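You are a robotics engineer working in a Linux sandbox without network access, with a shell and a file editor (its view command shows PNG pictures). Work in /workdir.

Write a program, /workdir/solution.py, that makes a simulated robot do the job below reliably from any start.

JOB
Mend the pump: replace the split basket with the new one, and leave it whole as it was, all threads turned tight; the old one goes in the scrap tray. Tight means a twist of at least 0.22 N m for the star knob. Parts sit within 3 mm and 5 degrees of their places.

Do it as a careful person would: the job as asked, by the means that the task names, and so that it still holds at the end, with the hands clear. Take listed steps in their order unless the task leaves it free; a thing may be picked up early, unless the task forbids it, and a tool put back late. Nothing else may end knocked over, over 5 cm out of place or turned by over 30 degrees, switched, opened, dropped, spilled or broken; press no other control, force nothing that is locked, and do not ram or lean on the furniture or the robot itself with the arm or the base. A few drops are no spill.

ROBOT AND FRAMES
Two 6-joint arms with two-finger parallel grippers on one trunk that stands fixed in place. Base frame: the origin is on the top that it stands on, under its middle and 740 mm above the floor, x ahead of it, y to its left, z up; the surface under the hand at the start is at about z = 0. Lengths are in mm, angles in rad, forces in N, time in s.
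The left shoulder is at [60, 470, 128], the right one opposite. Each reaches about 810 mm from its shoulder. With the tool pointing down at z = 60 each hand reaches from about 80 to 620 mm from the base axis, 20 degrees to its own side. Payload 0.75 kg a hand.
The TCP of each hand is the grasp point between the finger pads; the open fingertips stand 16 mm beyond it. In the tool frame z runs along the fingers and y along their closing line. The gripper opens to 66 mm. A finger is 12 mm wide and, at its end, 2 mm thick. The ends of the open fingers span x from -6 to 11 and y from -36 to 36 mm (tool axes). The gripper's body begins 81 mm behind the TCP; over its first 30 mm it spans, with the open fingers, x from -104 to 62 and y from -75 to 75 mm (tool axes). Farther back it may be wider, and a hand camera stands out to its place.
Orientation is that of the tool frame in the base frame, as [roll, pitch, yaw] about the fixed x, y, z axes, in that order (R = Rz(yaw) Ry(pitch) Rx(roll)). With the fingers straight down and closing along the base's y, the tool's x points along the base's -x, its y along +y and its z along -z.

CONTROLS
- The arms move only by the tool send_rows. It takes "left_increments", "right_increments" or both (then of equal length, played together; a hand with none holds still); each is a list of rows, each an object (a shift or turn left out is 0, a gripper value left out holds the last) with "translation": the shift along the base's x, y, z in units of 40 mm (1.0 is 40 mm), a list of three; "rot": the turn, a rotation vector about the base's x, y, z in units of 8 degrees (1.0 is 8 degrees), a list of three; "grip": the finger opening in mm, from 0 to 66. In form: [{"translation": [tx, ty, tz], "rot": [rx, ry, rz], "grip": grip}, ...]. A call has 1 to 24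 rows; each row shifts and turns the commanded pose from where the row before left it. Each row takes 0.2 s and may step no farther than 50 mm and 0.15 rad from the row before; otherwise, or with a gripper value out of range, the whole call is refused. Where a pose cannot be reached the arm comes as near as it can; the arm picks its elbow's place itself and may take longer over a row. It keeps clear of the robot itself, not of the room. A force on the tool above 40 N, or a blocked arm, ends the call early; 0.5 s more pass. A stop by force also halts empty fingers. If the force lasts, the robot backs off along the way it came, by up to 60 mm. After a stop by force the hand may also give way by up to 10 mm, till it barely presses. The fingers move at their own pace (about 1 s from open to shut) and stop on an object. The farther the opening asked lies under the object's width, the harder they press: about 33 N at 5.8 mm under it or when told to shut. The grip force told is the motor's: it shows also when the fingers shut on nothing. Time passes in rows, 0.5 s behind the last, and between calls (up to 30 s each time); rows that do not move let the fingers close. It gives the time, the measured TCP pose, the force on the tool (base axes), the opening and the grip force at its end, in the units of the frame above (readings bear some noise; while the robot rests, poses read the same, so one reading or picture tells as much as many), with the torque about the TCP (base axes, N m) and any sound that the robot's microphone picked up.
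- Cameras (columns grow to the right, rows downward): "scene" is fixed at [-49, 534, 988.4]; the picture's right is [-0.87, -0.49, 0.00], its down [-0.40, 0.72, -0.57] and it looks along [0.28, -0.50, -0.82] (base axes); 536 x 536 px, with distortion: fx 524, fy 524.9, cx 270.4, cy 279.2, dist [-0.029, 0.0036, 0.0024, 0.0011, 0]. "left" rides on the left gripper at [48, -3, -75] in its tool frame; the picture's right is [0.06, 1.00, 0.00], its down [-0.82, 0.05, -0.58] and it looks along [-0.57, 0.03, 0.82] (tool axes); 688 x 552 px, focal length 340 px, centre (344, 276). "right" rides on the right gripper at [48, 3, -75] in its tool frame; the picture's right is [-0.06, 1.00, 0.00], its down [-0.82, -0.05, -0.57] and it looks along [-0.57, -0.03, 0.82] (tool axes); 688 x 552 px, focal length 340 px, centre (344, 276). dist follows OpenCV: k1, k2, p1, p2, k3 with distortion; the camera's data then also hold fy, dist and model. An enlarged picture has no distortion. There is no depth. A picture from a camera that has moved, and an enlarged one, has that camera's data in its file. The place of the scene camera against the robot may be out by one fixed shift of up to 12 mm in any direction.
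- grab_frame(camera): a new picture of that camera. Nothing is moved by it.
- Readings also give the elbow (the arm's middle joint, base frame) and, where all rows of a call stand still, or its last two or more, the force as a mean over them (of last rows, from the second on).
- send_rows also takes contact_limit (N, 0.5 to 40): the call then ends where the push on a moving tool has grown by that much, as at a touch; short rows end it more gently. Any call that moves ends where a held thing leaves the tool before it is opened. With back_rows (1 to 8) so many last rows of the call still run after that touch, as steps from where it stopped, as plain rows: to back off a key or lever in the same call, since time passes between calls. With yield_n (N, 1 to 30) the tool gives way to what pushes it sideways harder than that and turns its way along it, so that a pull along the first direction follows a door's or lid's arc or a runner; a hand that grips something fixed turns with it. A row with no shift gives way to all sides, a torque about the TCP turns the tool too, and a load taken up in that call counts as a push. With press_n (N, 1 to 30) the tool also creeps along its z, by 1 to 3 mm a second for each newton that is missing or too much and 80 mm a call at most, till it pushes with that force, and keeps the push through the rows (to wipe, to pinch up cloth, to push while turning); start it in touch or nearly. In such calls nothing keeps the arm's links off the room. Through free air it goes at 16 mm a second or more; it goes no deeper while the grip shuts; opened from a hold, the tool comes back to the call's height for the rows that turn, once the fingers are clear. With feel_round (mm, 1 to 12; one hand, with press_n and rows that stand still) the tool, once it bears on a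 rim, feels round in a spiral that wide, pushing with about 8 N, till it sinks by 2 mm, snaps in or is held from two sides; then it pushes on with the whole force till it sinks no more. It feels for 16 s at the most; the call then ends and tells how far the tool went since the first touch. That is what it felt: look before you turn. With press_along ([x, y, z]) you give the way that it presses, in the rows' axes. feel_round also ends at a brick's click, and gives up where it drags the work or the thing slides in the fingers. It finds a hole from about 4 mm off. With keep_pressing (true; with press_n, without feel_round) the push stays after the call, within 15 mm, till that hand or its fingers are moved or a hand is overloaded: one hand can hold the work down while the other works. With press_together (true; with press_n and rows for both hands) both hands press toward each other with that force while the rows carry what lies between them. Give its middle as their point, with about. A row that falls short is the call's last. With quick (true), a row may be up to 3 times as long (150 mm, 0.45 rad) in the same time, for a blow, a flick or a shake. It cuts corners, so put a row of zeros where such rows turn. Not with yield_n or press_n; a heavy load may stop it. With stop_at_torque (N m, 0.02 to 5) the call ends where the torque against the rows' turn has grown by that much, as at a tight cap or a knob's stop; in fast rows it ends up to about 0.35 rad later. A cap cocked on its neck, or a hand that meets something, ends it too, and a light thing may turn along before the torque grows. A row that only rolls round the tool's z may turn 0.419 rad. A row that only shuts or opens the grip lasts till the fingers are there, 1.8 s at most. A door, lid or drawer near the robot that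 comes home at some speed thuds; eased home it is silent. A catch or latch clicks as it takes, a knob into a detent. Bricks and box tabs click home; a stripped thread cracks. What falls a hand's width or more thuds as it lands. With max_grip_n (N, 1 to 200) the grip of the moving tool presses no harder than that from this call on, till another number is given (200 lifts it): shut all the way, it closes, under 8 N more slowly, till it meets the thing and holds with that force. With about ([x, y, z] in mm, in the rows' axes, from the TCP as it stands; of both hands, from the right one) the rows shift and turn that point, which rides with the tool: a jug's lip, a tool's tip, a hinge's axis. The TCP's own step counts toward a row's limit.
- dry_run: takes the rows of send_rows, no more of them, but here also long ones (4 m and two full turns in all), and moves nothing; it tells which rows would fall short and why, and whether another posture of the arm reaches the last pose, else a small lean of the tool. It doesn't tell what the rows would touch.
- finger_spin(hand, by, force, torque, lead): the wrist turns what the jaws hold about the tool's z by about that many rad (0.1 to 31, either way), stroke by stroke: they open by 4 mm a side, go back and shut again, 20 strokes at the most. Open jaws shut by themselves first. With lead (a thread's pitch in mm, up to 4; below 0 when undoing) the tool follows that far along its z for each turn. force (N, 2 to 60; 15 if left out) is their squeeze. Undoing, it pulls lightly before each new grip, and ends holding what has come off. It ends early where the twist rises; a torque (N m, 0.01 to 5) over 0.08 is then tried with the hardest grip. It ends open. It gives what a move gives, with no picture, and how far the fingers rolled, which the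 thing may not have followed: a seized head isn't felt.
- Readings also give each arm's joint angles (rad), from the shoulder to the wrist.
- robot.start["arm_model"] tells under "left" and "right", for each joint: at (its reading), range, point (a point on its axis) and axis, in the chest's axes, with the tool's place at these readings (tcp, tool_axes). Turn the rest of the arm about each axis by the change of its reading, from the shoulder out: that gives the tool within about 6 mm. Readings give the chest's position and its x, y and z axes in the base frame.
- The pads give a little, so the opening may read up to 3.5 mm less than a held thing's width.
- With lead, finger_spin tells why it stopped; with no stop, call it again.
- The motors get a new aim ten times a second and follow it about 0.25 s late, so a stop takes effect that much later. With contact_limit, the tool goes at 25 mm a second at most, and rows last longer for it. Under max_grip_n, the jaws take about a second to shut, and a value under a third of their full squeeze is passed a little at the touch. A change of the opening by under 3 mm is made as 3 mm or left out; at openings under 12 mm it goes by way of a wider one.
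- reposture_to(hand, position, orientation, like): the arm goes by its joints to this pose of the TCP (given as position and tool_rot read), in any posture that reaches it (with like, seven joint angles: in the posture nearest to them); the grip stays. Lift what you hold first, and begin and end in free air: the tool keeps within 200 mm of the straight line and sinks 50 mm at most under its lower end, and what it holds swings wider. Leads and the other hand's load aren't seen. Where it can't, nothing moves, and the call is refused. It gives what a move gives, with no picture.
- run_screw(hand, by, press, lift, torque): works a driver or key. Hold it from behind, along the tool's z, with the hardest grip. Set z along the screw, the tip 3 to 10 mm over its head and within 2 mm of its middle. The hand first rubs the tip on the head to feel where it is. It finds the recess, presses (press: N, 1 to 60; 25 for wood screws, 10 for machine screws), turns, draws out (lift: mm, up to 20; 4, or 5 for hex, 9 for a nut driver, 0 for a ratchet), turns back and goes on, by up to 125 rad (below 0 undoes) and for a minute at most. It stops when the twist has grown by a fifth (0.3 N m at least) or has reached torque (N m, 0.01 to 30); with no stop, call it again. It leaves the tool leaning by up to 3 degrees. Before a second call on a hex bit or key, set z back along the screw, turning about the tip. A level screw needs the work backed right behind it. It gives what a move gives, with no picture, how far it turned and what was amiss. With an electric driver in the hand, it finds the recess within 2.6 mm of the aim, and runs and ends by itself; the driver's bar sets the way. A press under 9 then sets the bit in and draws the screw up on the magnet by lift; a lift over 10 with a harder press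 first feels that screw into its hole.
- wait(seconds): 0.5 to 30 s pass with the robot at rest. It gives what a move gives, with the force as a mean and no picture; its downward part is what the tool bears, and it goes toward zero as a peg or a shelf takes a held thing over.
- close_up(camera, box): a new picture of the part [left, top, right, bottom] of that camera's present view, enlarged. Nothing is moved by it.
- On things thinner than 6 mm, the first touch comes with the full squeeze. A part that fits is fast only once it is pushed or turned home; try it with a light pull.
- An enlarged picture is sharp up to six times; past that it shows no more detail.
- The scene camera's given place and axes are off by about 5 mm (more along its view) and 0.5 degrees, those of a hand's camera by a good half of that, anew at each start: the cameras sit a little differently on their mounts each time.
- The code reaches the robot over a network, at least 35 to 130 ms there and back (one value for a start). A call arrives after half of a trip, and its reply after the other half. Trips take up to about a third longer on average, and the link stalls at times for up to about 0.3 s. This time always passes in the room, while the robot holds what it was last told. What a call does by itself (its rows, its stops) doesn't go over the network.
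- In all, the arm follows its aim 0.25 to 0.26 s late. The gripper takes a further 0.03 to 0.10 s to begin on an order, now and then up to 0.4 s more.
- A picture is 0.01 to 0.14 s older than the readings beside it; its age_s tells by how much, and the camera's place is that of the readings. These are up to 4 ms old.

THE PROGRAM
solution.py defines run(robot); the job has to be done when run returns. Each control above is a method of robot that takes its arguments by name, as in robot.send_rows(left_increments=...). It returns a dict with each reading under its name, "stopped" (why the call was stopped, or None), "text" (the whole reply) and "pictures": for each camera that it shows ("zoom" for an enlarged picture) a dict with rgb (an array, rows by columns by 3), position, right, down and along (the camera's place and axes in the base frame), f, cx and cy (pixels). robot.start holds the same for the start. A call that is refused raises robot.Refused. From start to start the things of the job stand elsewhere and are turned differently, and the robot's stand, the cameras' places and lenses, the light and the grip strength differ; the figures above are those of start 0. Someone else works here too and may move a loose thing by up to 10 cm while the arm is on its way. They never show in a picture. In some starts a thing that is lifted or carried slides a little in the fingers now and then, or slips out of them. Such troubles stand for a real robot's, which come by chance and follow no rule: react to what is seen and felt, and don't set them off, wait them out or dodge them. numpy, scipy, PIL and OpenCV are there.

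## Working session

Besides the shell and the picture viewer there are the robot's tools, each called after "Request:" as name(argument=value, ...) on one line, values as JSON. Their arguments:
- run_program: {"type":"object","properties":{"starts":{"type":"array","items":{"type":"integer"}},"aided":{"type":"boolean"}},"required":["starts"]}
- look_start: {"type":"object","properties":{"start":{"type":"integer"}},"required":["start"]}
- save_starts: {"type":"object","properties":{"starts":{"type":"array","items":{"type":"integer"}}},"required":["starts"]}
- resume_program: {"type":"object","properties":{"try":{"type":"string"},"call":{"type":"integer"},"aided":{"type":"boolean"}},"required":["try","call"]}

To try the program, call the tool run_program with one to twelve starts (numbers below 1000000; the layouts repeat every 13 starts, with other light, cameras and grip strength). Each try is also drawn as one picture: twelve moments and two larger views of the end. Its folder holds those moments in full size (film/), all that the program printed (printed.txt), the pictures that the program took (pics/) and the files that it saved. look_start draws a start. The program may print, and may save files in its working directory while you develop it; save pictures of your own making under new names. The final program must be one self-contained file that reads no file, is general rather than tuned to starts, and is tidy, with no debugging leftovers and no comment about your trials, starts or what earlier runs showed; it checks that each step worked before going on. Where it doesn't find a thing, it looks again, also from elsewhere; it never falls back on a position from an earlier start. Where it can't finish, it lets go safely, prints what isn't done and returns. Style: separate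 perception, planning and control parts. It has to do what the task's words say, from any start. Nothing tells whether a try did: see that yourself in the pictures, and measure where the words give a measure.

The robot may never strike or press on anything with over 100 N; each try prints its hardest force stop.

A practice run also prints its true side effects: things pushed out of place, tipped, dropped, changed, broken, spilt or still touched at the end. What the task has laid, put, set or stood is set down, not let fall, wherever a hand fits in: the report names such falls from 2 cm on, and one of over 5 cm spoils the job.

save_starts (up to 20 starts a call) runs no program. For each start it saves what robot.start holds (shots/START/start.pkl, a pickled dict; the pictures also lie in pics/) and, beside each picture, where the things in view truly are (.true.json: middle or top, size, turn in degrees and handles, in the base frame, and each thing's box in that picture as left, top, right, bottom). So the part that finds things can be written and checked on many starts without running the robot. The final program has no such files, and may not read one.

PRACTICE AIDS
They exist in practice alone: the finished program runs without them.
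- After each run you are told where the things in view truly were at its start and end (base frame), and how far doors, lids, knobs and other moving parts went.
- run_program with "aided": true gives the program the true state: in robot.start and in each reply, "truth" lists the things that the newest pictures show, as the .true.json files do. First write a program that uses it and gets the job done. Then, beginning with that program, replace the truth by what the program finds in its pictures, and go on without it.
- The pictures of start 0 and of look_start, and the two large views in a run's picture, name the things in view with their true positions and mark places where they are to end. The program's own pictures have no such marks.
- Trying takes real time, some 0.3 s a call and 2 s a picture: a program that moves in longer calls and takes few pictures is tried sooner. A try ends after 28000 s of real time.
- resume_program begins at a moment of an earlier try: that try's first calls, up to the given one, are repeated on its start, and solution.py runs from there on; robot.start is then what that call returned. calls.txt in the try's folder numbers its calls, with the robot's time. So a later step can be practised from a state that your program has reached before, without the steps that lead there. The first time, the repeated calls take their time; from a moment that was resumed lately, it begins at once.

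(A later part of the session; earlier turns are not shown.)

```bash
cd /workdir && cat src/z_main.py src/n_scout.py
```

```text
# =============================================================================
# Control: the job
# =============================================================================


class Job:
    def __init__(self, robot):
        self.world = world = World()
        arms = [Arm(robot, side) for side in ("left", "right")]
        self.planner = Planner(world, {arm.side: arm.chain for arm in arms})
        self.hands = {arm.side: Hand(arm, world, self.planner) for arm in arms}
        self.scout = Scout(robot, world, self.hands)
        self.steps = ([(part, ANYWHERE) for part in world.knobs + [world.bar, world.lid]] + [(world.old, TRAY_PLACE)]
                      + [(part, SEAT) for part in [world.new, world.lid, world.bar] + world.knobs])

    def run(self):
        self.prepare()
        self.work()
        self.scout.review()
        if not self.is_in_tray(self.world.old):
            self.steps.append((self.world.old, TRAY_PLACE))
            self.work()

    def work(self):
        while self.steps:
            self.bring(*self.steps[0])
            self.steps.pop(0)

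    def prepare(self):
        self.scout.survey()
        for swings, spacing in (((45, 0), SPACING), ((90, 20), SPACING), ((), LEAST_SPACING)):
            self.scout.map_table(swings)
            self.planner.spacing = spacing
            if self.planner.keep_berths():
                return
        raise Failure("there is no room on the table for the parts")

    def bring(self, part, goal):
        """Carry a part, and put right what goes wrong, till it is seen at its goal."""
        trouble = None
        for _ in range(12):
            try:
                if trouble is not None:
                    self.empty_hand(part)
                    self.scout.track(part)
                    trouble = None
                else:
                    self.carry(part, goal)
                if self.has_arrived(part, goal):
                    return
            except Mishap as mishap:
                print(f"While bringing the {part.name} to the {goal}: {mishap}.")
                trouble = mishap
        raise Failure(str(trouble or f"the {part.name} does not come to rest at its place"))

    def plan(self, part, goal):
        """The way to carry a part; failing one, all is looked at again, and then any spot and hold will do."""
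        way = self.planner.carry(part, goal)
        if way is None:
            self.scout.take_stock()
            self.scout.map_table((70, 35, 0))
            way = self.planner.carry(part, goal)
        if way is None:
            self.planner.spacing, self.planner.rescue_gap = LEAST_SPACING, TIGHTEST_GAP
            part.cramped, part.berth = True, None
            way = self.planner.carry(part, goal)
        if way is None:
            raise Failure(f"no hand can bring the {part.name} to the {goal}")
        return way

    def carry(self, part, goal):
        """Take a part to its goal, or a stage toward it."""
        scout = self.scout
        scout.review()
        side = self.plan(part, goal).side
        if goal == TRAY_PLACE:
            scout.find(self.world.tray)
        if goal == SEAT or part.mount is not None:
            scout.find_pump(side)
        if part.mount is None:
            scout.find(part, side)
        way = self.plan(part, goal)
        hand, fallen = scout.engage(way.side), part.fallen
        if goal == SEAT and part.kind is STAR_KNOB and part.mount is not None and not part.tight:
            hand.screw_home(part, False)
        else:
            hand.take(part, way.hold)
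        if hand.part is not None:
            self.put(hand, way.goal, way.relay)
            if fallen:
                scout.track(part)
            elif way.goal != SEAT:
                hand.see_closely(part)

    def put(self, hand, goal, place=None):
        """Bring the held part to a place at its goal, planning anew where things have been moved meanwhile."""
        for _ in range(3):
            options = self.planner.places(hand.side, hand.part, hand.hold, goal) if place is None else [(0.0, place)]
            place = hand.hover([frame for _, frame in options], goal == SEAT)
            if not self.scout.review():
                break
            place = None
        else:
            raise Mishap("things don't stay where they are")
        if goal == SEAT:
            hand.fit_on(place)
        else:
            hand.set_down(place)

    def empty_hand(self, part):
        hand = self.scout.hand
        hand.come_clear(part)
        if hand.part is not None:
            self.put(hand, ANYWHERE)

    def has_arrived(self, part, goal):
        if goal == SEAT:
            return part.mount is not None and (part.tight or part.kind is not STAR_KNOB) and self.is_seated(part)
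        if part.frame is None or goal == ANYWHERE:
            return part.frame is not None and not part.fallen
        if length((part.frame - self.world.tray.frame)[:2, 3]) < 110:
            self.scout.find(self.world.tray, self.scout.hand.side)
        return self.is_in_tray(part)

    def is_in_tray(self, part):
        middle = within(self.world.tray.frame, transform(part.frame, part.kind.middle))
        return np.abs(middle[:2]).max() < 40 and middle[2] < 72

    def is_seated(self, part):
        """Look at how a part sits on the pump."""
        if not self.scout.sees_on_pump(part):
            raise Mishap(f"the {part.name} is not on the pump")
        miss = difference(part.mount, part.seat)
        turn = wrap(yaw_of(part.mount) - yaw_of(part.seat), part.kind.period) if part.kind.flat else 0.0
        if length(miss[:2]) > 4.5 or abs(miss[2]) > 2.8 or max(lean_of(part.mount), abs(turn)) > 4 * DEG:
            return False
        part.mount, part.berth = levelled(part.mount, part.seat[2, 3]), None
        return True

    def leave(self):
        """Set down what is still held and take the hands away."""
        for _ in range(3 if self.steps and self.scout.hand is not None else 0):
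            with suppress(Mishap, Failure):
                self.empty_hand(self.steps[0][0])
                break
        for hand in self.hands.values():
            with suppress(Mishap, Failure):
                hand.rest()


def run(robot):
    job = Job(robot)
    try:
        job.run()
    except (Failure, Mishap) as trouble:
        print(f"Stopped: {trouble}.")
        print("Not done: " + "; ".join(f"{part.name} to the {goal}" for part, goal in job.steps) + ".")
    job.leave()


# =============================================================================
# Control: finding things
# =============================================================================


class Scout:
    """Finds things: any camera may guess where one is, a hand's camera makes sure."""

    MIDDLE = np.array([200.0, 0.0, 0.0])

    def __init__(self, robot, world, hands):
        self.robot, self.world, self.hands = robot, world, hands
        self.shift = np.zeros(3)    # of the scene camera from its given place
        self.hand = None            # the one at work
        self.reviewed = None        # the overview in which things were last checked

    def engage(self, side):
        """A hand, once the other one is out of its way."""
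        for other in self.hands.values():
            if other.side != side:
                other.rest()
        self.hand = self.hands[side]
        return self.hand

    def nearest(self, point, sides=None):
        return min(sides or self.hands, key=lambda side: length(point - self.hands[side].arm.chain.shoulder))

    def overview(self):
        """A new picture from the scene camera, with the arms masked out."""
        view = View(self.robot.grab_frame(camera="scene")["pictures"]["scene"])
        view.frame = shifted(view.frame, self.shift)
        for hand in self.hands.values():
            marks = hand.arm.chain.middle_line(hand.arm.q)
            for first in range(len(marks) - 1):
                view.block(marks[first:first + 2], 50)
            view.block(transform(hand.arm.read, hand.points()), 10)
        return view

    def views(self, near):
        """Pictures to search in, each with the middle and half the side of the area that it is good for."""
        if near is not None:
            with suppress(Mishap):
                yield self.engage(self.nearest(near)).look_at(near * (1, 1, 0), 400), near * (1, 1, 0), 250
        for hand in self.hands.values():
            hand.rest()
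        if self.reviewed is not None:
            yield self.overview().changed_since(self.reviewed), self.MIDDLE, 520
        yield self.overview(), self.MIDDLE, 520
        for swing in (40, 0, 75):
            for side in self.hands:
                hand = self.engage(side)
                hand.rest(swing * DEG)
                view = hand.view()
                yield view, (view.eye + 350 * view.frame[:3, 2]) * (1, 1, 0), 300
            yield self.overview(), self.MIDDLE, 520
        for side, hand in self.hands.items():
            shoulder = hand.arm.chain.shoulder * (1, 1, 0)
            point = shoulder + (110, -math.copysign(110, shoulder[1]), 0)
            with suppress(Mishap):
                yield self.engage(side).look_at(point, 400), point, 250

    def guesses(self, shape, period, near, taken=()):
        """Frames at which a shape seems to stand, away from the taken ones, as long as there are views."""
        for view, centre, half in self.views(near):
            for fit in candidates(view, shape, period, centre, half, taken)[:2]:
                if fit.is_good(0.35, 16):
                    yield levelled(fit.frame, 0.0)

    def find_pump(self, side=None, but=None):
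        """Make sure of the pump's place, first with the given hand; but is a part that may have come off it."""
        world = self.world
        if side is not None:
            hand = self.engage(side)
            if hand.see_pump(hand.look_at(transform(world.pump, UP * 200), 260), (NUDGED, MOVED), but=but):
                return
        for guess in self.guesses(world.pump_shape(but), TURN, None if side is None else world.pump[:3, 3]):
            hand = self.engage(self.nearest(guess[:3, 3]))
            with suppress(Mishap):
                if hand.see_pump(hand.look_at(transform(guess, UP * 200), 290), (GUESSED,), guess, but):
                    return
        raise Failure("the pump is nowhere to be seen")

    def find(self, part, side=None):
        """Make sure of the place of a part that is not on the pump."""
        def shows(side, guess, drift):
            hand, top = self.engage(side), transform(part.frame if guess is None else guess, 2 * part.kind.middle)
            with suppress(Mishap):
                return hand.see_loose(hand.look_at(top, 280), part, drift, guess)

        if part.frame is not None:
            part.trail = part.frame[:3, 3]
            if shows(side or self.nearest(part.trail), None, MOVED):
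                return
            if part.kind.leans:
                return self.search(part)
        for guess in self.guesses(part.kind.shape, part.kind.period, part.trail, self.world.twins(part)):
            if shows(self.nearest(guess[:3, 3]), guess, GUESSED):
                return
        raise Failure(f"the {part.name} is nowhere to be seen")

    def sightings(self, view, part, centre, half):
        """Fits of a part that may lie in any way up to half mm from centre, best first; its twin is masked out."""
        world = self.world
        for twin in world.twins(part):
            view.block(transform(twin, part.kind.shape.skin()), 3)
        areas = world.landing_areas(part, centre, half)
        return fallen_candidates(view, part.kind, areas, [(world.things(part), np.eye(4))])

    def inspect(self, part, side, point, support):
        """Look closely for a part near a point; gives its support there, and takes in how it lies if that will do."""
        world, hand = self.world, self.engage(side)
        view = hand.look_at(point, 230)
        if length((point - world.pump[:3, 3])[:2]) < 150:
            hand.see_pump(view, but=part)
        fits = [fit_freely(view, part.kind, guess.frame, hand.in_the_way(part), 9)
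                for guess in self.sightings(view, part, point, 100)[:6]]
        fits = by_merit(fit for fit in fits
                        if fit.count > 0.3 * len(part.kind.whole.edges) and world.could_rest(part, fit.frame))
        if fits and fits[0].support >= support:
            frame = fits[0].frame
            world.note_landing(part, frame)
            if lean_of(frame) < 12 * DEG and frame[2, 3] < 12 and not part.cramped:
                hand.see_loose(view, part, GUESSED, levelled(frame, 0.0))
        return fits[0].support if fits else 0.0

    def search(self, part):
        """Find a part, from its trail outward, however it lies; a poor match counts if there is no good one."""
        kind, tried = part.kind, []
        for view, centre, half in self.views(part.trail):
            for guess in self.sightings(view, part, centre, half)[:6]:
                point, support = transform(guess.frame, kind.middle), 0.0
                used = [side for _, side, other in tried if length(point - other) < 60]
                if (len(used) < 1 + (guess.support >= kind.proof) and guess.is_good(0.45, 40)
                        and self.world.table.clearance(point) > -30):
                    side = self.nearest(point, set(self.hands) - set(used))
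                    with suppress(Mishap):
                        support = self.inspect(part, side, point, kind.proof)
                    if support >= kind.proof:
                        return
                    tried.append((support, side, point))
        fair = kind.support + 0.05
        for support, side, point in sorted(tried, key=lambda trial: -trial[0]):
            if support >= fair and self.inspect(part, side, point, fair) >= fair:
                return
        raise Failure(f"the {part.name} is nowhere to be seen")

    def sees_on_pump(self, part):
        """Look at how a part sits on the pump; tells whether it is there."""
        view = self.hand.look_at(transform(self.world.frame_of(part), UP * part.kind.handle), 200)
        self.hand.see_pump(view, (NUDGED, MOVED), but=part)
        return self.hand.see_mount(view, part, spread(3, 3, 4, 3, 3, 4))

    def track(self, part):
        """Find out where a part is after a mishap."""
        world = self.world
        if world.frame_of(part) is not None:
            part.trail = world.frame_of(part)[:3, 3]
        if part.frame is None and length((part.trail - (world.pump @ part.seat)[:3, 3])[:2]) < 80:
            part.mount = part.seat
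            self.find_pump(self.hand.side, part)
        self.search(part)

    def review(self):
        """Follow, from the scene camera, things that have been moved; tells whether there were any."""
        world, view = self.world, self.overview()
        news, self.reviewed = view.changed_since(self.reviewed), view
        pump = followed(view, news, world.pump_shape(), TURN, 0.65, world.pump, [], [(world.loose(), np.eye(4))])
        moved, world.pump = pump is not world.pump, pump
        for part in world.standing():
            kind, others = part.kind, [(world.things(part), np.eye(4))]
            frame = followed(view, news, kind.shape, kind.period, kind.proof, part.frame, world.twins(part), others)
            if frame is not part.frame and (kind is SCRAP_TRAY or has_colour(view, kind, frame, others)):
                moved, part.frame = True, frame
        return moved

    def take_stock(self):
        """Make sure of the places of all that stands about."""
        self.find_pump(self.nearest(self.world.pump[:3, 3]))
        for part in self.world.standing():
            self.find(part)

    @staticmethod
    def calibrate(hand):
        for swing in (20, 0, 50):
            hand.rest(swing * DEG)
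            if hand.arm.calibrate():
                return
        raise Failure(f"the {hand.side} camera does not show its fingers")

    def survey(self):
        """Find the pump, the new basket and the tray."""
        world = self.world
        for side in self.hands:
            self.calibrate(self.engage(side))
        self.find_pump()
        self.find_pump(max(self.hands, key=lambda side: side != self.nearest(world.pump[:3, 3])))
        for hand in self.hands.values():
            hand.rest()
        view = self.overview()
        fit = search_shape(view, world.pump_shape(), world.pump, spread(20, 20, 0.1, 0.01, 0.01, 0.01), radius=24)
        if fit.is_good(0.4):
            self.shift = (world.pump - fit.frame)[:3, 3]
        self.find(world.new)
        self.find(world.tray)
        self.reviewed = view

    def map_table(self, swings):
        """Add what the cameras show of the bare table, with each arm swung in by these angles (degrees)."""
        world = self.world
        for side in self.hands:
            hand = self.engage(side)
            for swing in swings:
                hand.rest(swing * DEG)
                for view, weight in ((self.overview(), 0.3), (hand.view(), 1.0)):
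                    world.table.observe(view, weight, world.things(), world.things() + ROBOT)
```

```bash
cd /workdir && cat src/k_arm.py src/f_world.py src/g_kin.py
```

```text
# =============================================================================
# Control: one arm
# =============================================================================


class Mishap(Exception):
    """Something went wrong that another try may put right."""


class Failure(Exception):
    """The job can't go on."""


class Friction:
    """Learns where each joint comes to rest against its aim.

    A Kalman filter for each joint: an offset, a sag under the arm's weight, and the
    slack by which the joint trails its aim in the direction in which it last moved.
    """

    SIZE = np.array([1.2, 3.0, 2.0, 1.3, 1.5, 1.3]) / 1000   # scatter of a joint's stopping place, rad

    def __init__(self):
        self.state = np.array([[0, 0, 3], [4, 12, 19], [2, 3, 6], [0, 0, 3], [0, 0, 4], [0, 0, 3.5]]) / 1000
        self.doubt = np.array([np.diag((size * np.array([1.5, 1.5, 1.5])) ** 2) for size in self.SIZE])

    @staticmethod
    def terms(burden, way):
        return np.c_[np.ones(6), burden / 500, -way]

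    def lag(self, burden, way):
        return (self.state * self.terms(burden, way)).sum(1)

    def learn(self, burden, way, miss, travel):
        """Take in by how much a move missed; after a long one the joints' swing has a part in that."""
        self.doubt[:, 0, 0] += self.SIZE ** 2 * (0.06 + 0.3 * min(travel, 1.0))
        self.doubt[:, 2, 2] += self.SIZE ** 2 * 0.02
        for joint in np.flatnonzero(way):
            terms = self.terms(burden, way)[joint]
            shared = self.doubt[joint] @ terms
            gain = shared / (terms @ shared + (self.SIZE[joint] * min(1 + 12 * travel, 6)) ** 2)
            self.state[joint] += gain * np.clip(miss[joint], -0.015, 0.015)
            self.doubt[joint] -= np.outer(gain, shared)


class Arm:
    """Moves one arm in true poses, making up for its joints' friction and its pose error."""

    def __init__(self, robot, side):
        self.robot, self.side = robot, side
        self.chain = Chain(robot.start, side)
        self.error = HandError(self.chain)
        self.friction = Friction()
        self.reply = robot.start
        self.mount = inverse(self.read) @ View(robot.start["pictures"][side]).frame   # of the camera
        self.samples = [robot.start["pictures"][side]]
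        self.aim = None     # the commanded pose, while it is known
        self.load = 0.0     # weight in the hand, N

    # --- readings ---

    def reading(self, name):
        return self.reply[f"{self.side}_{name}"]

    @property
    def read(self):
        return pose(self.reading("position"), Rotation.from_euler("xyz", self.reading("tool_rot")).as_matrix())

    @property
    def q(self):
        return self.chain.angles(self.read)

    @property
    def opening(self):
        return self.reading("gripper_width")

    @property
    def twist(self):
        """The torque that the hand exerts about its fingers' direction."""
        return -float(self.read[:3, 2] @ self.reading("torque"))

    @property
    def tool(self):
        """The true pose of the tool, as well as it is known."""
        read = self.read
        return nudge(self.error.at(self.q, self.load), read[:3, 3]) @ read

    def to_read(self, tool):
        """What the motors read when the tool truly is at this pose."""
        read = tool
        for _ in range(3):
            error = self.error.at(self.chain.angles(read), self.load)
            read = pose(tool[:3, 3] - error[:3], rotation(-error[3:]) @ tool[:3, :3])
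        return read

    # --- commands ---

    def send(self, steps, grip=None, **options):
        """Play pose steps as rows, after a row that sets the grip; tells whether a torque limit ended them."""
        rows = [{"translation": [float(v) for v in step[:3] / 40], "rot": [float(v) for v in step[3:] / (8 * DEG)]}
                for step in steps]
        if grip is not None:
            rows.insert(0, {"grip": float(grip)})
        for step in steps:
            self.aim = nudge(step, self.aim[:3, 3]) @ self.aim
        for first in range(0, len(rows), 24):
            try:
                self.reply = self.robot.send_rows(**{f"{self.side}_increments": rows[first:first + 24]}, **options)
            except self.robot.Refused as refusal:
                self.aim = None
                raise Mishap(str(refusal)) from refusal
            stopped, short = self.reply["stopped"], any("out of reach" in key for key in self.reply)
            if stopped or short:
                self.aim = None
                if stopped and "stop_at_torque" in options and "torque" in stopped:
                    return True
                if stopped and "arm on something" in stopped:
                    raise Failure(f"the {self.side} arm is blocked")
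                raise Mishap(stopped or f"the {self.side} arm fell short")
        return False

    def sync(self):
        """Give the arm an absolute aim where it is, if its commanded pose is not known."""
        if self.aim is None:
            self.aim = self.chain.tool(self.q - self.friction.lag(self.chain.burden(self.q), np.zeros(6)))
            angles = Rotation.from_matrix(self.aim[:3, :3]).as_euler("xyz")
            with suppress(self.robot.Refused):
                self.reply = self.robot.reposture_to(hand=self.side, position=self.aim[:3, 3].tolist(),
                                                     orientation=angles.tolist(),
                                                     like=list(self.reading("joint angles")))

    def drive(self, postures, free=True, **options):
        """Go through joint angles, one set a row, each joint's aim leading it by its slack; like send.

        The lead is taken out at the end, or the joints would creep on. Their friction is
        learnt from where they end, unless the way may not be free and they got stuck.
        """
        self.sync()
        begin = due = self.q
        aims, way = [], np.zeros(6)
        for wanted in postures:
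            moves = np.abs(wanted - due) > 0.0006
            way, due = np.where(moves, np.sign(wanted - due), way), np.where(moves, wanted, due)
            aims.append(due - self.friction.lag(self.chain.burden(due), way))
        burden, before, steps = self.chain.burden(due), self.aim, []
        for aim in aims + aims[-1:] * 2 + [due - self.friction.lag(burden, np.zeros(6))]:
            after = self.chain.tool(self.chain.allowed(aim))
            step = difference(after, before)
            parts = math.ceil(max(length(step[:3]) / 48, length(step[3:]) / 0.145, 1e-9))
            steps += [step / parts] * parts
            before = after
        if self.send(steps, **options):
            return True
        miss = self.q - due
        if free and np.abs(miss).max() > 0.04:
            self.aim = None
        elif free or length(miss[1:3]) < 0.5 * length((due - begin)[1:3]):
            self.friction.learn(burden, way, miss, length((due - begin)[1:3]))
        return False

    @staticmethod
    def shares(change, pace):
        """How far along a move each row ends, with a soft start and stop."""
        count = max(1, math.ceil(1.3 * max(length(change[:3]) / pace, length(change[3:]) / min(0.14, pace / 150))))
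        shares = np.arange(1, count + 1) / count
        return shares - 0.05 * np.sin(TURN * shares)

    def glide(self, goal, pace=12.0, free=True):
        """Move the tool straight to a true pose, at most pace mm a row."""
        begin = self.read
        change = difference(self.to_read(goal), begin)
        poses = [nudge(change * share, begin[:3, 3]) @ begin for share in self.shares(change, pace)]
        self.drive([self.chain.angles(read) for read in poses], free)

    def sweep(self, goals, pace=38.0):
        """Go by the joints through true poses."""
        postures = [self.q]
        for goal in goals:
            begin, end = postures[-1], self.chain.angles(self.to_read(goal))
            change = self.chain.jacobian((begin + end) / 2) @ (end - begin)
            postures += [begin + (end - begin) * share for share in self.shares(change, pace)]
        self.drive(postures[1:])

    def trim(self, goal, point=(0, 0, 0), free=True):
        """Make a small move to a true pose, with most care for a point of the tool.

        A big joint that has little to do stays put and the wrist makes up for it.
        """
        q = self.q
        wanted = self.chain.angles(self.to_read(goal)) - q
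        held = np.abs(wanted) < [0.003, 0.004, 0.003, 0, 0, 0]
        jacobian = self.chain.jacobian(q)
        jacobian[:3] += np.cross(jacobian[3:].T, goal[:3, :3] @ point).T
        jacobian *= np.array([1, 1, 0.3, 50, 50, 90])[:, None]
        change = np.zeros(6)
        change[~held] = np.linalg.lstsq(jacobian[:, ~held], jacobian @ wanted, rcond=0.02)[0]
        self.drive([q + change / 2, q + change], free)

    def is_at(self, goal, within, point=(0, 0, 0)):
        """Whether a point of the tool is within so many mm of its place sideways, and the rest near enough."""
        tool = self.tool
        miss, turn = transform(goal, point) - transform(tool, point), difference(goal, tool)[3:]
        return (length(miss[:2]) < within and abs(miss[2]) < within + 1.2
                and abs(turn[2]) < within / 90 and length(turn[:2]) < (0.6 + within / 2) * DEG)

    def settle(self, goal, within=1.0, point=(0, 0, 0), tries=6):
        """Creep up to a true pose."""
        for _ in range(tries):
            if self.is_at(goal, within, point):
                return
            if length(goal[:3, 3] - self.tool[:3, 3]) > 8:
                self.glide(goal)
            else:
                self.trim(goal, point)

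    def relax(self):
        """Stop pressing."""
        self.drive([self.q], free=False)

    def roll(self, angle, pace=0.41, **options):
        """Turn the wrist alone about the tool's z; tells whether a torque limit ended that."""
        self.sync()
        count = max(1, math.ceil(abs(angle) / pace))
        return self.send([np.r_[0, 0, 0, self.aim[:3, 2] * angle / count]] * count, **options)

    def orbit(self, pivot, angle, pace, press, **options):
        """Turn the tool, aiming press mm too low, clockwise about the vertical through pivot; like roll."""
        begin, change = shifted(self.tool, -UP * press), np.r_[0, 0, 0, -UP * angle]
        tools = [nudge(change * share, pivot) @ begin for share in self.shares(change, 150 * pace)]
        return self.drive([self.chain.angles(self.to_read(tool)) for tool in tools], False, **options)

    def grip(self, opening, force=200):
        self.send([], grip=opening, max_grip_n=force)
        return self.opening

    # --- camera ---

    def picture(self):
        return self.robot.grab_frame(camera=self.side)["pictures"][self.side]

    def view(self):
        """A new picture from the hand's camera, with the fingers masked out."""
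        tool = self.tool
        view = View(self.picture(), tool @ self.mount)
        mask_fingers(view, tool, self.opening)
        return view

    def calibrate(self):
        """Find how the camera sits on the hand, with one more picture of the open fingers; tells if that worked."""
        self.samples.append(self.picture())
        mount = camera_mount(self.samples, self.mount)
        if mount is not None:
            self.mount = mount
        return mount is not None

    def match(self, view, shape, frame, drift, others=()):
        """Fit an upright shape in the hand's picture.

        drift (mm, degrees) is how far the thing may lie from frame on its level. Gives the
        fit and the covariances of the hand's error and of the drift, about the TCP.
        """
        pivot = self.tool[:3, 3]
        own = self.error.doubt(self.q, self.load) + spread(0.3, 0.3, 0.3, 0.1, 0.1, 0.1)
        lever = np.eye(6)
        lever[:3, 3:] = np.cross(np.eye(3), pivot - frame[:3, 3]).T
        loose = lever @ spread(drift[0], drift[0], 0, 0, 0, drift[1]) @ lever.T
        depth = max(80.0, view.project(transform(frame, shape.edges[:, :3].mean(0)))[1])
        radius = 1000 * math.sqrt(np.trace(own[3:, 3:])) + 1000 * math.sqrt(np.trace((own + loose)[:3, :3]) / 3) / depth
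        fit = search_shape(view, shape, frame, 2 * own + loose, pivot, others, int(np.clip(radius, 9, 120)))
        return fit, own, loose

    def locate(self, view, shape, frame, drift, others=(), support=0.55):
        """The frame of an upright shape in the hand's picture, or None where it isn't within the drift.

        What is seen is shared between the thing's place and the hand's error, and the
        view's own pose is corrected.
        """
        tool = self.tool
        fit, own, loose = self.match(view, shape, frame, drift, others)
        if not fit.is_good(support) or fit.merit < 1.9 or len(visible_edges(view, shape, frame, others)) < 20:
            return None
        noise = np.linalg.inv(fit.information / 3 + np.linalg.inv(100 * (own + loose)))
        noise += spread(0.15, 0.15, 0.15, 0.05, 0.05, 0.05)
        seen = difference(fit.frame @ inverse(frame) @ tool, tool)
        share = np.linalg.solve(own + loose + noise, seen)
        if seen @ share > 40:
            return None
        self.error.learn(self.q, self.load, difference(frame @ inverse(fit.frame) @ tool, self.read), noise + loose)
        view.frame = self.tool @ self.mount
        return levelled(nudge(loose @ share, tool[:3, 3]) @ frame, frame[2, 3])


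# =============================================================================
# Perception: what is where
# =============================================================================

ROBOT = (cylinder(55, 0, 80) + joined(cylinder(32, z, z + 80, (-0.3 * (z - 20), 0)) for z in range(80, 720, 80))
         + joined(cylinder(102, 0, 20, (x, y)) + cylinder(68, 0, 170, (x, y)) + box((-140, y - 45, 0), (0, y + 45, 75))
                  for x, y in SHOULDERS))
SIDES = box((-900, 690, -100), (900, 990, 990)) + box((-900, -990, -100), (900, -690, 990))     # where walls may stand
NO_GO = ROBOT + SIDES


class World:
    """The pump, the loose parts and the table, in the base frame."""

    def __init__(self):
        self.pump = None
        self.table = Table()
        self.knobs = [Part("star knob", STAR_KNOB, upright(0, y, KNOB_Z)) for y in (STUD_Y, -STUD_Y)]
        self.bar = Part("clamp bar", CLAMP_BAR, upright(0, 0, BAR_Z, TURN / 4))
        self.lid = Part("strainer lid", STRAINER_LID, upright(0, 0, LID_Z))
        self.old = Part("split basket", STRAINER_BASKET, upright(0, 0, BASKET_Z))
        self.new = Part("new basket", STRAINER_BASKET, self.old.seat)
        self.tray = Part("scrap tray", SCRAP_TRAY)
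        self.parts = self.knobs + [self.bar, self.lid, self.old, self.new, self.tray]
        for part in self.knobs + [self.bar, self.lid, self.old]:
            part.mount = part.seat

    def frame_of(self, part):
        return part.frame if part.mount is None else self.pump @ part.mount

    def standing(self):
        """The parts that stand upright off the pump."""
        return [part for part in self.parts if part.frame is not None and not part.fallen]

    def twins(self, part):
        """The frames of the other parts that look like a part."""
        frames = [self.frame_of(other) for other in self.parts if other.kind is part.kind and other is not part]
        return [frame for frame in frames if frame is not None]

    def landing_areas(self, part, centre, half):
        """Where a part may have fallen, up to half mm from centre: on the table, on or in the pot, or on its seat."""
        pot, seat = self.pump[:3, 3], part.seat[2, 3]
        levels = {RIM_Z + 6, min(RIM_Z + 6, seat + 58), seat} if length((centre - pot)[:2]) < half + 110 else ()
        return [(centre * (1, 1, 0), half)] + [(pot + UP * z, 110) for z in levels]

    def could_rest(self, part, frame):
        """Whether a part could lie still at frame: in the pot, against another thing, or on the table alone."""
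        points = transform(frame, part.kind.whole.skin(8))
        gap = (self.things(part) + ROBOT).gap(points).min()
        if gap < 12:
            return gap > -16 or length((transform(frame, part.kind.middle) - self.pump[:3, 3])[:2]) < 54
        askew = min(abs(lean_of(frame) / DEG - lean) for lean in part.kind.leans)
        return abs(points[:, 2].min()) < 16 and askew < (15 if part.kind is STAR_KNOB else 7)

    def note_landing(self, part, frame):
        """Take in that a part is at frame, on its seat or not; a knob on its stud can only be level."""
        mount = inverse(self.pump) @ frame
        part.frame, part.mount = frame, None
        part.cramped = self.things(part).gap(transform(frame, part.kind.shape.skin())).min() < 12
        if length((mount - part.seat)[:2, 3]) < 12 and mount[2, 3] > part.seat[2, 3] - 12 and lean_of(mount) < 18 * DEG:
            level = upright(*part.seat[:2, 3], mount[2, 3], yaw_of(mount))
            part.frame, part.mount = None, level if part.kind is STAR_KNOB else mount

    def pump_shape(self, but=None):
        """The pump with the parts that show on it, in its own frame."""
        shut = self.lid.mount is not None
        shown = [part for part in self.parts if part.mount is not None and part is not but
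                 and not (shut and part.kind is STRAINER_BASKET)]
        return joined([PUMP] + [OPEN_POT] * (not shut) + [part.kind.shape.placed(part.mount) for part in shown])

    def loose(self, but=()):
        """The things that stand on the table."""
        return joined(part.kind.shape.placed(part.frame)
                      for part in self.parts if part.frame is not None and part not in but)

    def things(self, *but):
        """Everything that stands about, but for the given parts."""
        pump = [] if self.pump is None else [self.pump_shape(but[0] if but else None).placed(self.pump)]
        return joined(pump + [self.loose(but)])

    def taken(self, part):
        """What leaves a part no room on the table: the other things and their berths; the baskets take turns."""
        others = [other for other in self.parts if other is not part and {other.kind, part.kind} != {STRAINER_BASKET}]
        berths = [other.kind.shape.placed(other.berth) for other in others if other.berth is not None]
        return joined([self.things(part), ROBOT] + berths)


# =============================================================================
# Planning: what an arm can reach
# =============================================================================

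DOWN = np.diag([-1.0, 1.0, -1.0])
OPEN = 66.0
ARM_RADIUS = 40.0


def pointing(heading, tilt):
    """Tool axes with the fingers leaning from straight down toward heading, closing across it."""
    return turn_z(heading) @ turn_y(-tilt) @ DOWN


class Chain:
    """One arm's links.  Angles: waist, shoulder, elbow bend, forearm roll, wrist bend, wrist roll."""

    def __init__(self, start, side):
        model = start["arm_model"][side]
        points = np.array(model["point"]) + start["chest position"]
        tcp = np.array(model["tcp"]) + start["chest position"]
        self.shoulder = points[1]
        self.upper, self.fore, self.hand = (length(points[3] - points[1]), length(points[5] - points[3]),
                                            length(tcp - points[5]))
        used = [0, 1, 3, 4, 5, 6]
        zero = self.angles(pose(tcp, Rotation.from_matrix(np.array(model["tool_axes"]).T).as_matrix()))
        zero = (zero - np.array(model["at"])[used]) * [0, 1, 1, 0, 1, 0]
        self.low, self.high = np.array(model["range"])[used].T + zero
        self.crook = zero[1]    # the upper arm runs this far behind the line to the elbow, and then turns a corner

    def wrist_offset(self, tool):
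        return tool[:3, 3] - self.hand * tool[:3, 2] - self.shoulder

    def angles(self, tool):
        offset = self.wrist_offset(tool)
        span = min(length(offset), self.upper + self.fore - 1.2)
        bend = math.acos(max(-1.0, (span ** 2 - self.upper ** 2 - self.fore ** 2) / (2 * self.upper * self.fore)))
        shoulder = (math.atan2(math.hypot(offset[0], offset[1]), offset[2])
                    - math.atan2(self.fore * math.sin(bend), self.upper + self.fore * math.cos(bend)))
        rest = (turn_z(bearing(offset)) @ turn_y(shoulder + bend)).T @ tool[:3, :3]
        return np.array([bearing(offset), shoulder, bend, math.atan2(rest[1, 2], rest[0, 2]),
                         math.acos(np.clip(rest[2, 2], -1, 1)), math.atan2(rest[2, 1], -rest[2, 0])])

    def links(self, q):
        """Joint axes, points on them, and the tool's pose."""
        waist = turn_z(q[0])
        fore = waist @ turn_y(q[1] + q[2])
        rolled = fore @ turn_z(q[3])
        axes = rolled @ turn_y(q[4]) @ turn_z(q[5])
        elbow = self.shoulder + self.upper * (waist @ turn_y(q[1]))[:, 2]
        wrist = elbow + self.fore * fore[:, 2]
        return (np.array([UP, waist[:, 1], waist[:, 1], fore[:, 2], rolled[:, 1], axes[:, 2]]),
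                np.array([self.shoulder, self.shoulder, elbow, wrist, wrist, wrist]),
                pose(wrist + self.hand * axes[:, 2], axes))

    def tool(self, q):
        return self.links(q)[2]

    def forearm(self, q):
        """Points on the forearm's middle line."""
        return np.linspace(*self.links(q)[1][2:4], 7)

    def middle_line(self, q):
        """Points along the whole arm, from the shoulder to the wrist."""
        corner = self.shoulder + self.upper * (turn_z(q[0]) @ turn_y(q[1] - self.crook))[:, 2]
        return np.vstack([np.linspace(self.shoulder, corner, 7), self.forearm(q)])

    def jacobian(self, q):
        axes, points, tool = self.links(q)
        return np.vstack([np.cross(axes, tool[:3, 3] - points).T, axes.T])

    def allowed(self, q):
        """The nearest angles that are safely inside the joints' ranges."""
        return np.clip(q, np.maximum(self.low + 0.015, [-4, -4, 0.12, -4, -4, -4]), self.high - 0.015)

    def burden(self, q):
        """A measure of the torque that the arm's own weight puts on each joint."""
        axes, points, tool = self.links(q)
        masses = (points[1:4] + [points[2], points[3], tool[:3, 3]]) / 2
        levers = [(masses[first:] - point).sum(0) for first, point in zip((3, 0, 1, 2, 2, 3), points)]
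        return (np.cross(levers, -UP) * axes).sum(1)

    def elbow_room(self, q):
        """How much farther the elbow may swing out beside or behind the shoulder, where a wall may stand."""
        x, y = self.upper * math.sin(q[1]) * turn_z(q[0])[:2, 0]
        return min(110 - y * np.sign(self.shoulder[1]), 160 + x)

    def ease(self, tool):
        """How well a pose is within reach: 1 is comfortable, below 0 is out of reach."""
        q = self.angles(tool)
        span = length(self.wrist_offset(tool))
        return min(1.0, (self.upper + self.fore - 4 - span) / 30, (span - 220) / 60, (q[4] - 0.35) / 0.3,
                   (min((q - self.low).min(), (self.high - q).min()) - 0.08) / 0.15, (self.elbow_room(q) - 10) / 40)
```

```bash
cd /workdir && cat src/d_view.py src/c_parts.py
```

```text
# =============================================================================
# Perception: fitting a shape to a picture
# =============================================================================


class View:
    """A picture, with the pose that its camera is believed to have."""

    FAR = 1e5

    def __init__(self, picture, frame=None):
        self.rgb = picture["rgb"]
        self.height, self.width = self.rgb.shape[:2]
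        self.focal = np.array([picture["f"], picture.get("fy", picture["f"])])
        self.centre = np.array([picture["cx"], picture["cy"]]) - 0.5
        self.dist = picture.get("dist")
        if frame is None:
            axes = np.column_stack([picture[name] for name in ("right", "down", "along")])
            frame = pose(picture["position"], Rotation.from_matrix(axes).as_matrix())
        self.frame = frame
        self.cover = np.full((self.height, self.width), self.FAR, np.float32)   # the depth past which nothing shows
        smooth = cv2.GaussianBlur(self.rgb.astype(np.float32), (0, 0), 0.7)
        red, green, blue = cv2.split(smooth + 12)
        self.layers = cv2.merge([np.sqrt((red + green + blue) / 3) / 4,
                                 (red - green) / (red + green) * 1.6,
                                 (green - blue) / (green + blue) * 1.6])

    @property
    def eye(self):
        return self.frame[:3, 3]

    def project(self, points):
        """Pixels and depths of points."""
        local = within(self.frame, points)
        depth = local[..., 2]
        plane = local[..., :2] / np.maximum(depth, 1.0)[..., None]
        if self.dist is not None:
            k1, k2, p1, p2, k3 = self.dist
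            x, y = np.clip(plane[..., 0], -1.5, 1.5), np.clip(plane[..., 1], -1.5, 1.5)
            r2 = x * x + y * y
            gain = 1 + r2 * (k1 + r2 * (k2 + r2 * k3))
            plane = np.stack([x * gain + 2 * p1 * x * y + p2 * (r2 + 2 * x * x),
                              y * gain + p1 * (r2 + 2 * y * y) + 2 * p2 * x * y], -1)
        return plane * self.focal + self.centre, depth

    def shows(self, points, margin=4):
        """Which points fall in the picture, clear of its blocked parts."""
        pixel, depth = self.project(points)
        inside = ((depth > 15) & (pixel.min(-1) >= margin)
                  & (pixel[..., 0] < self.width - margin) & (pixel[..., 1] < self.height - margin))
        pixel = np.where(inside[..., None], pixel, 0).astype(int)
        return inside & (depth < self.cover[pixel[..., 1], pixel[..., 0]])

    def block(self, points, margin=0.0):
        """Block what lies behind the convex outline of points, widened by margin mm."""
        pixels, depth = self.project(points)
        if depth.min() > 15:
            outline = cv2.convexHull(np.round(np.clip(pixels, -5000, 5000)).astype(np.int32))
            cover = cv2.fillConvexPoly(self.cover.copy(), outline, depth.min() - margin)
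            thickness = 1 + min(250, round(2 * margin * self.focal[0] / depth.min()))
            cv2.polylines(cover, [outline], True, depth.min() - margin, thickness)
            self.cover = np.minimum(self.cover, cover)

    def changed_since(self, earlier):
        """This view, with all blocked that looks as it did in an earlier one from the same place."""
        unlike = np.linalg.norm(cv2.blur(self.layers - earlier.layers, (3, 3)), axis=-1) > 0.25
        unlike = cv2.morphologyEx(unlike.astype(np.uint8), cv2.MORPH_OPEN, np.ones((3, 3)))
        news = copy(self)
        news.cover = self.cover * cv2.dilate(unlike, np.ones((19, 19)))
        return news

    def sample(self, image, pixels):
        grid = np.ascontiguousarray(pixels, np.float32)
        return cv2.remap(image, grid, None, cv2.INTER_LINEAR, borderMode=cv2.BORDER_REPLICATE)


def in_sight(shape, edges, eye):
    """Which edge points the shape itself lets be seen; coloured ones count on its outline only."""
    seen = ~shape.hides(eye, edges[:, :3])
    coloured = np.isin(edges[:, 9], (RED, YELLOW))
    if coloured.any():
        beside = edges[coloured, :3] + 3 * edges[coloured, 6:9]
        seen[coloured] &= ~shape.hides(2 * beside - eye, beside)
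    return seen


def hidden_by(others, eye, points):
    """Which points lie behind any of the (shape, frame) pairs."""
    hidden = np.zeros(len(points), bool)
    for shape, frame in others:
        hidden |= shape.hides(within(frame, eye), within(frame, points), -1.0)
    return hidden


def visible_edges(view, shape, frame, others=()):
    """The shape's edge points that the view should show; others are (shape, frame) in the way."""
    eye = within(frame, view.eye)
    edges = shape.edges_from(eye)
    points = transform(frame, edges[:, :3])
    keep = view.shows(points) & in_sight(shape, edges, eye) & ~hidden_by(others, view.eye, points)
    edges = edges[keep]
    pixels, _ = view.project(points[keep])
    ahead, _ = view.project(transform(frame, edges[:, :3] + 0.5 * edges[:, 3:6]))
    scale = 0.5 * view.focal[0] / np.maximum(view.project(points[keep])[1], 1)
    return edges[np.linalg.norm(ahead - pixels, axis=1) > 0.2 * scale]


def edge_pixels(view, edges, frame):
    """Pixels of edge points, and the unit normals there that point off their faces."""
    pixels, _ = view.project(transform(frame, edges[:, :3]))
    tangent = view.project(transform(frame, edges[:, :3] + 0.5 * edges[:, 3:6]))[0] - pixels
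    out = view.project(transform(frame, edges[:, :3] + 0.5 * edges[:, 6:9]))[0] - pixels
    normal = np.c_[tangent[:, 1], -tangent[:, 0]] / np.maximum(np.linalg.norm(tangent, axis=1), 1e-9)[:, None]
    return pixels, normal * np.where((normal * out).sum(1) < 0, -1, 1)[:, None]


def contrast(slope, cues):
    """How strongly the slopes of the three layers (last axis) speak for the cues."""
    light, red, yellow = slope[..., 0], slope[..., 1], slope[..., 2]
    by_cue = [np.sqrt(light ** 2 + red ** 2 + yellow ** 2), -light, -red, -yellow, light]
    return np.choose(np.asarray(cues, int), by_cue)


def find_edges(view, pixels, normals, cues, reach):
    """Search along each normal; gives the offset of the likeliest edge and its weight."""
    count = int(reach) + 3
    steps = np.arange(-count, count + 1)
    grid = pixels[:, None] + steps[None, :, None] * normals[:, None]
    sideways = np.c_[-normals[:, 1], normals[:, 0]][:, None]
    profile = np.mean([view.sample(view.layers, grid + s * sideways) for s in (-2, -1, 0, 1, 2)], axis=0)
    slope = contrast((profile[:, 2:] - profile[:, :-2]) / 2, cues[:, None])
    left, middle, right = slope[:, :-2], slope[:, 1:-1], slope[:, 2:]
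    offset = steps[2:-2] + np.clip(0.5 * (left - right) / np.minimum(left - 2 * middle + right, -1e-9), -0.5, 0.5)
    strength = np.where((middle > np.maximum(left, 0)) & (middle >= right), middle, 0)
    weight = np.clip((strength - 0.012) / 0.03, 0, 1)
    best = np.argmax(weight * np.sqrt(strength) * np.exp(-2 * (offset / reach) ** 2), axis=1)
    index = np.arange(len(pixels))
    return offset[index, best], weight[index, best]


@dataclass
class Fit:
    frame: np.ndarray        # the fitted pose
    information: np.ndarray  # what the picture alone tells about a nudge about the pivot
    support: float           # share of the expected edge points that were found in place
    count: int               # number of expected edge points

    @property
    def merit(self):
        """High where the match is unlikely to be one by chance."""
        return self.support ** 3 * math.sqrt(self.count)

    def is_good(self, support=0.6, count=24):
        return self.support >= support and self.count >= count


def fit_shape(view, shape, frame, doubt, pivot=None, others=(), reach=12.0, start=None):
    """Move shape from frame until its edges match the picture's.

    doubt is the covariance of frame as a nudge about pivot; start is a better first guess.
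    """
    pivot = frame[:3, 3] if pivot is None else pivot
    prior = np.linalg.inv(doubt)
    change = np.zeros(6)
    if start is not None:
        motion = start @ inverse(frame)
        change = np.r_[transform(motion, pivot) - pivot, rotation_vector(motion[:3, :3])]
    probes = np.diag([0.05, 0.05, 0.05, 3e-4, 3e-4, 3e-4])
    information, support, count = np.zeros((6, 6)), 0.0, 0
    for search in [r for r in (32, 24, 16, 12, 8, 6, 4) if r <= reach] + [3, 2.5, 2.5]:
        now = nudge(change, pivot) @ frame
        edges = visible_edges(view, shape, now, others)
        if len(edges) < 8:
            return Fit(frame, np.zeros((6, 6)), 0.0, len(edges))
        pixels, normals = edge_pixels(view, edges, now)
        offset, weight = find_edges(view, pixels, normals, edges[:, 9], search)
        jacobian = np.column_stack([
            ((view.project(transform(nudge(change + probe, pivot) @ frame, edges[:, :3]))[0] - pixels)
             * normals).sum(1) / probe.sum() for probe in probes])
        step = np.zeros(6)
        for tolerance in (search, search / 2, search / 3, search / 3):
            trust = weight / (1 + ((offset - jacobian @ step) / tolerance) ** 2) ** 2 / (0.7 + search / 3) ** 2
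            information = jacobian.T @ (trust[:, None] * jacobian)
            step = np.linalg.solve(information + prior, jacobian.T @ (trust * offset) - prior @ change)
        change += step
        support = float(np.mean((weight > 0.2) & (np.abs(offset - jacobian @ step) < 1.2)))
        count = len(edges)
    return Fit(nudge(change, pivot) @ frame, information, support, count)


def best_shifts(view, shape, frame, radius, others=(), keep=3):
    """Poses near frame at which the outline, slid up to radius pixels over the picture, matches best, with scores."""
    edges = visible_edges(view, shape, frame, others)
    if len(edges) < 8:
        return []
    edges = edges[::1 + len(edges) // 250]
    pixels, normals = edge_pixels(view, edges, frame)
    layers = cv2.GaussianBlur(view.layers, (0, 0), 2.5)
    steps = np.arange(-(radius // 3), radius // 3 + 1) * 3.0
    shifts = np.stack(np.meshgrid(steps, steps), -1).reshape(-1, 2)
    grid = pixels[:, None] + shifts[None]
    slope = view.sample(layers, grid + 3 * normals[:, None]) - view.sample(layers, grid - 3 * normals[:, None])
    depth = view.project(transform(frame, edges[:, :3]).mean(0))[1]
    free = view.sample(view.cover, grid) > depth
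    answers = np.clip(contrast(slope, edges[:, 9:]), -0.1, 0.3) * free
    score = answers.mean(0).reshape(len(steps), -1).astype(np.float32)
    peaks = np.flatnonzero(score >= cv2.dilate(score, np.ones((5, 5))))
    return [(score.flat[i], shifted(frame, view.frame[:3, :2] @ shifts[i] * depth / view.focal[0]))
            for i in peaks[np.argsort(-score.flat[peaks])[:keep]]]


def best_of(fits):
    """The fit that explains most, where one that shows little of the shape counts for less."""
    most = max(fit.count for fit in fits)
    return max(fits, key=lambda fit: fit.support * min(fit.count, 0.8 * most))


def search_shape(view, shape, frame, doubt, pivot=None, others=(), radius=45):
    """Like fit_shape, for a frame that may be out by up to radius pixels and turned in the picture."""
    middle = transform(frame, shape.edges[:, :3].mean(0))
    ray = (middle - view.eye) / length(middle - view.eye)
    turns = min(2, int(math.sqrt(ray @ doubt[3:, 3:] @ ray) / (2 * DEG))) if radius > 24 else 0
    guesses = [guess for turn in range(-turns, turns + 1) for guess in
               best_shifts(view, shape, nudge(np.r_[0, 0, 0, ray * turn * 4.5 * DEG], middle) @ frame, radius, others)]
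    starts = [None] + [start for _, start in sorted(guesses, key=lambda guess: -guess[0])[:3 + turns]]
    return best_of([fit_shape(view, shape, frame, doubt, pivot, others, 12, start) for start in starts])


# =============================================================================
# Perception: the parts.  Each frame lies in the middle of the part's underside;
# the pump's lies on the table under the strainer pot, x toward the motor.
# =============================================================================

STUD_Y, STUD_TOP, RIM_Z = 84.0, 233.6, 165.0
BASKET_Z, LID_Z, BAR_Z, KNOB_Z = 53.0, 158.0, 209.0, 223.0
TRAY_FLOOR, TRAY_RIM, TAB_LENGTH = 4.0, 35.0, 40.0
PITCH, THREAD = 1.25, 7.5   # of the studs; a knob comes free that far over its seat


def star(z, cue):
    def outline(a):
        return (18.43 + 1.52 * np.cos(6 * a))[:, None] * np.c_[np.cos(a), np.sin(a), np.zeros(len(a))]
    angle = (np.arange(60) + 0.5) * math.pi / 30
    tangent = outline(angle + 1e-3) - outline(angle - 1e-3)
    tangent /= np.linalg.norm(tangent, axis=1)[:, None]
    return curve(outline(angle) + UP * z, tangent, np.cross(tangent, UP), cue)


def stud(y):
    return (cylinder(6.5, 170, 208.7, (0, y), ANY) + ring(6.5, 208.7, ANY, 12, (0, y))
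            + cylinder(4, 208.7, STUD_TOP - 1, (0, y), ANY) + ring(3.1, STUD_TOP, ANY, 10, (0, y)))


KNOB = star(26.9, ANY) + star(15.1, RED) + cylinder(18, 14, 27.5) + cylinder(10.7, 0, 13, cue=RED)
BAR = (rectangle(100, 13, 14, ANY, 5) + box((-100, -13, 0), (100, 13, 14))
       + joined(ring(4.8, 14, ANY, 12, (s * STUD_Y, 0), hole=True) for s in (-1, 1)))
LID = (ring(65.9, 13.4, ANY, 72) + ring(47.9, 13.4, ANY, 48) + cylinder(66, 6, 13.4) + cylinder(52, 0, 6)
       + cylinder(42, 13, 29) + cylinder(17.6, 32, 51, cue=ANY) + ring(17.6, 51, ANY, 24))
BASKET = (ring(51, 100, ANY, 60) + ring(39.7, 100, BRIGHT, 48, hole=True) + rectangle(19.7, 4.6, 126, ANY, 3, 2)
          + joined(line((s * 22, t * 4.1, 99.5), (s * 38, t * 4.1, 99.5), (0, t, 0), BRIGHT, 2.5)
                   for s in (-1, 1) for t in (-1, 1))
          + box((-20, -4.6, 97), (20, 4.6, 126)) + cylinder(51, 96, 99.5) + cylinder(41, 0, 96))
TRAY_WALL = box((70, -74.5, 0), (74.5, 74.5, 25)) + box((72, -79, 25), (79, 79, TRAY_RIM))
TRAY = (rectangle(80, 80, TRAY_RIM, YELLOW, 7, 10) + rectangle(74.5, 74.5, 1, YELLOW, 7, 10)
        + box((-74.5, -74.5, 0), (74.5, 74.5, TRAY_FLOOR))
        + joined(TRAY_WALL.placed(upright(0, 0, 0, side * TURN / 4)) for side in range(4)))
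PUMP = (ring(27, 174.4, BRIGHT, 36, (97.9, 0)) + ring(16.7, 174.4, BRIGHT, 24, (97.9, 0), hole=True)
        + stud(STUD_Y) + stud(-STUD_Y) + cylinder(27, 140, 174, (97.9, 0)) + cylinder(67, 0, RIM_Z, bore=54)
        + box((-12, 66, 145), (12, 96, RIM_Z)) + box((-12, -96, 145), (12, -66, RIM_Z))
        + box((-90, -28, 60), (-60, 28, 135)) + box((60, -72, 0), (130, 72, 150)) + box((130, -62, 0), (236, 62, 160)))
OPEN_POT = ring(67, RIM_Z, ANY, 72)

# With the sides that show once a part has fallen over
WHOLE_KNOB = (KNOB + star(26.9, RED) + ring(10.7, 0, RED, 30) + ring(4.2, 0, BRIGHT, 24, hole=True)
              + cylinder(18.5, 15, 27, cue=RED))
WHOLE_BASKET = (Shape(BASKET.edges, boxes=BASKET.boxes) + cylinder(51, 96, 99.5)
                + ring(51, 96, ANY, 60) + ring(34.5, 0, ANY, 48)
                + joined(cylinder(35.2 + z / 10, z, z + 12, cue=ANY) for z in range(0, 96, 12))
                + joined(line((s * 20, t * 4.6, 102), (s * 20, t * 4.6, 124), (s, t, 0), ANY, 2)
                         for s in (-1, 1) for t in (-1, 1)))


@dataclass(frozen=True, eq=False)
class Kind:
    """What a loose part looks like and how it is held."""
    shape: Shape
    period: float          # the turn after which it looks the same; 0 for a round one
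    handle: float = 0.0    # the height on it at which the pads take it
    depth: float = 0.0     # the tool's z there
    width: float = 0.0     # the opening that the fingers read on it
    flat: bool = False     # whether it can only be taken across its y
    weight: float = 0.5    # N
    entry: float = 0.0     # how far over its place on the pump its close fit begins
    play: float = 0.0      # how far it may be off sideways there
    support: float = 0.55  # the least share of its edges that a true fit finds
    proof: float = 0.7     # the share that a chance match hardly finds
    whole: Shape = None    # what it looks like when it does not stand upright
    leans: tuple = ()      # the angles, in degrees, at which it may lie on a level top
    props: tuple = ()      # more angles at which to look for it, propped on other things

    @property
    def middle(self):
        return UP * self.shape.edges[:, 2].max() / 2

    def resting(self, lean):
        """Its frame when it leans by so much on a level top, with its middle over the origin."""
        axes = turn_y(lean * DEG)
        return pose(-(axes @ self.middle) * (1, 1, 0) - UP * (self.whole.skin(8) @ axes[2]).min(), axes)


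STAR_KNOB = Kind(KNOB, TURN / 6, handle=21, depth=8, width=38.5, weight=0.2, entry=3.1, play=1.0,
                 proof=0.62, whole=WHOLE_KNOB, leans=(0, 57, 90, 180))
CLAMP_BAR = Kind(BAR, math.pi, handle=8.5, depth=11, width=25.6, flat=True, weight=2.0, entry=24.6, play=1.0,
                 support=0.75, proof=0.88, whole=BAR, leans=(0,), props=(12,))
STRAINER_LID = Kind(LID, 0.0, handle=43.5, depth=8, width=35, weight=1.5, entry=7.0, play=1.5,
                    support=0.65, proof=0.84, whole=LID, leans=(0,), props=(20, 40))
STRAINER_BASKET = Kind(BASKET, math.pi, handle=115, depth=5, width=8.5, flat=True, entry=16.0, play=2.0,
                       whole=WHOLE_BASKET, leans=(0, 82), props=(36, 62))
SCRAP_TRAY = Kind(TRAY, TURN / 4)


@dataclass(eq=False)
class Part:
    name: str
    kind: Kind
    seat: np.ndarray = None     # where it belongs, in the pump's frame
    mount: np.ndarray = None    # where it is in the pump's frame, while it is on the pump
    frame: np.ndarray = None    # where it stands or lies, while it is neither on the pump nor held
    berth: np.ndarray = None    # the place on the table that is kept for it
    trail: np.ndarray = None    # the point at which it was last known to be
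    tight: bool = False         # whether it has been tightened, for a knob
    cramped: bool = False       # whether it stands too near other things

    @property
    def fallen(self):
        """Whether it lies somewhere, rather than stands free on the table or in the tray."""
        return self.frame is not None and (self.cramped or lean_of(self.frame) > DEG or self.frame[2, 3] > TRAY_FLOOR)

    @property
    def rolls(self):
        """Whether it is a fallen basket, which turns in the fingers till they have its tab flat or by its ends."""
        return self.fallen and self.kind is STRAINER_BASKET and lean_of(self.frame) > 30 * DEG

    @property
    def flat(self):
        return self.kind.flat and not self.rolls

    @property
    def width(self):
        """The most that the fingers may read on it."""
        return TAB_LENGTH if self.rolls else self.kind.width
```

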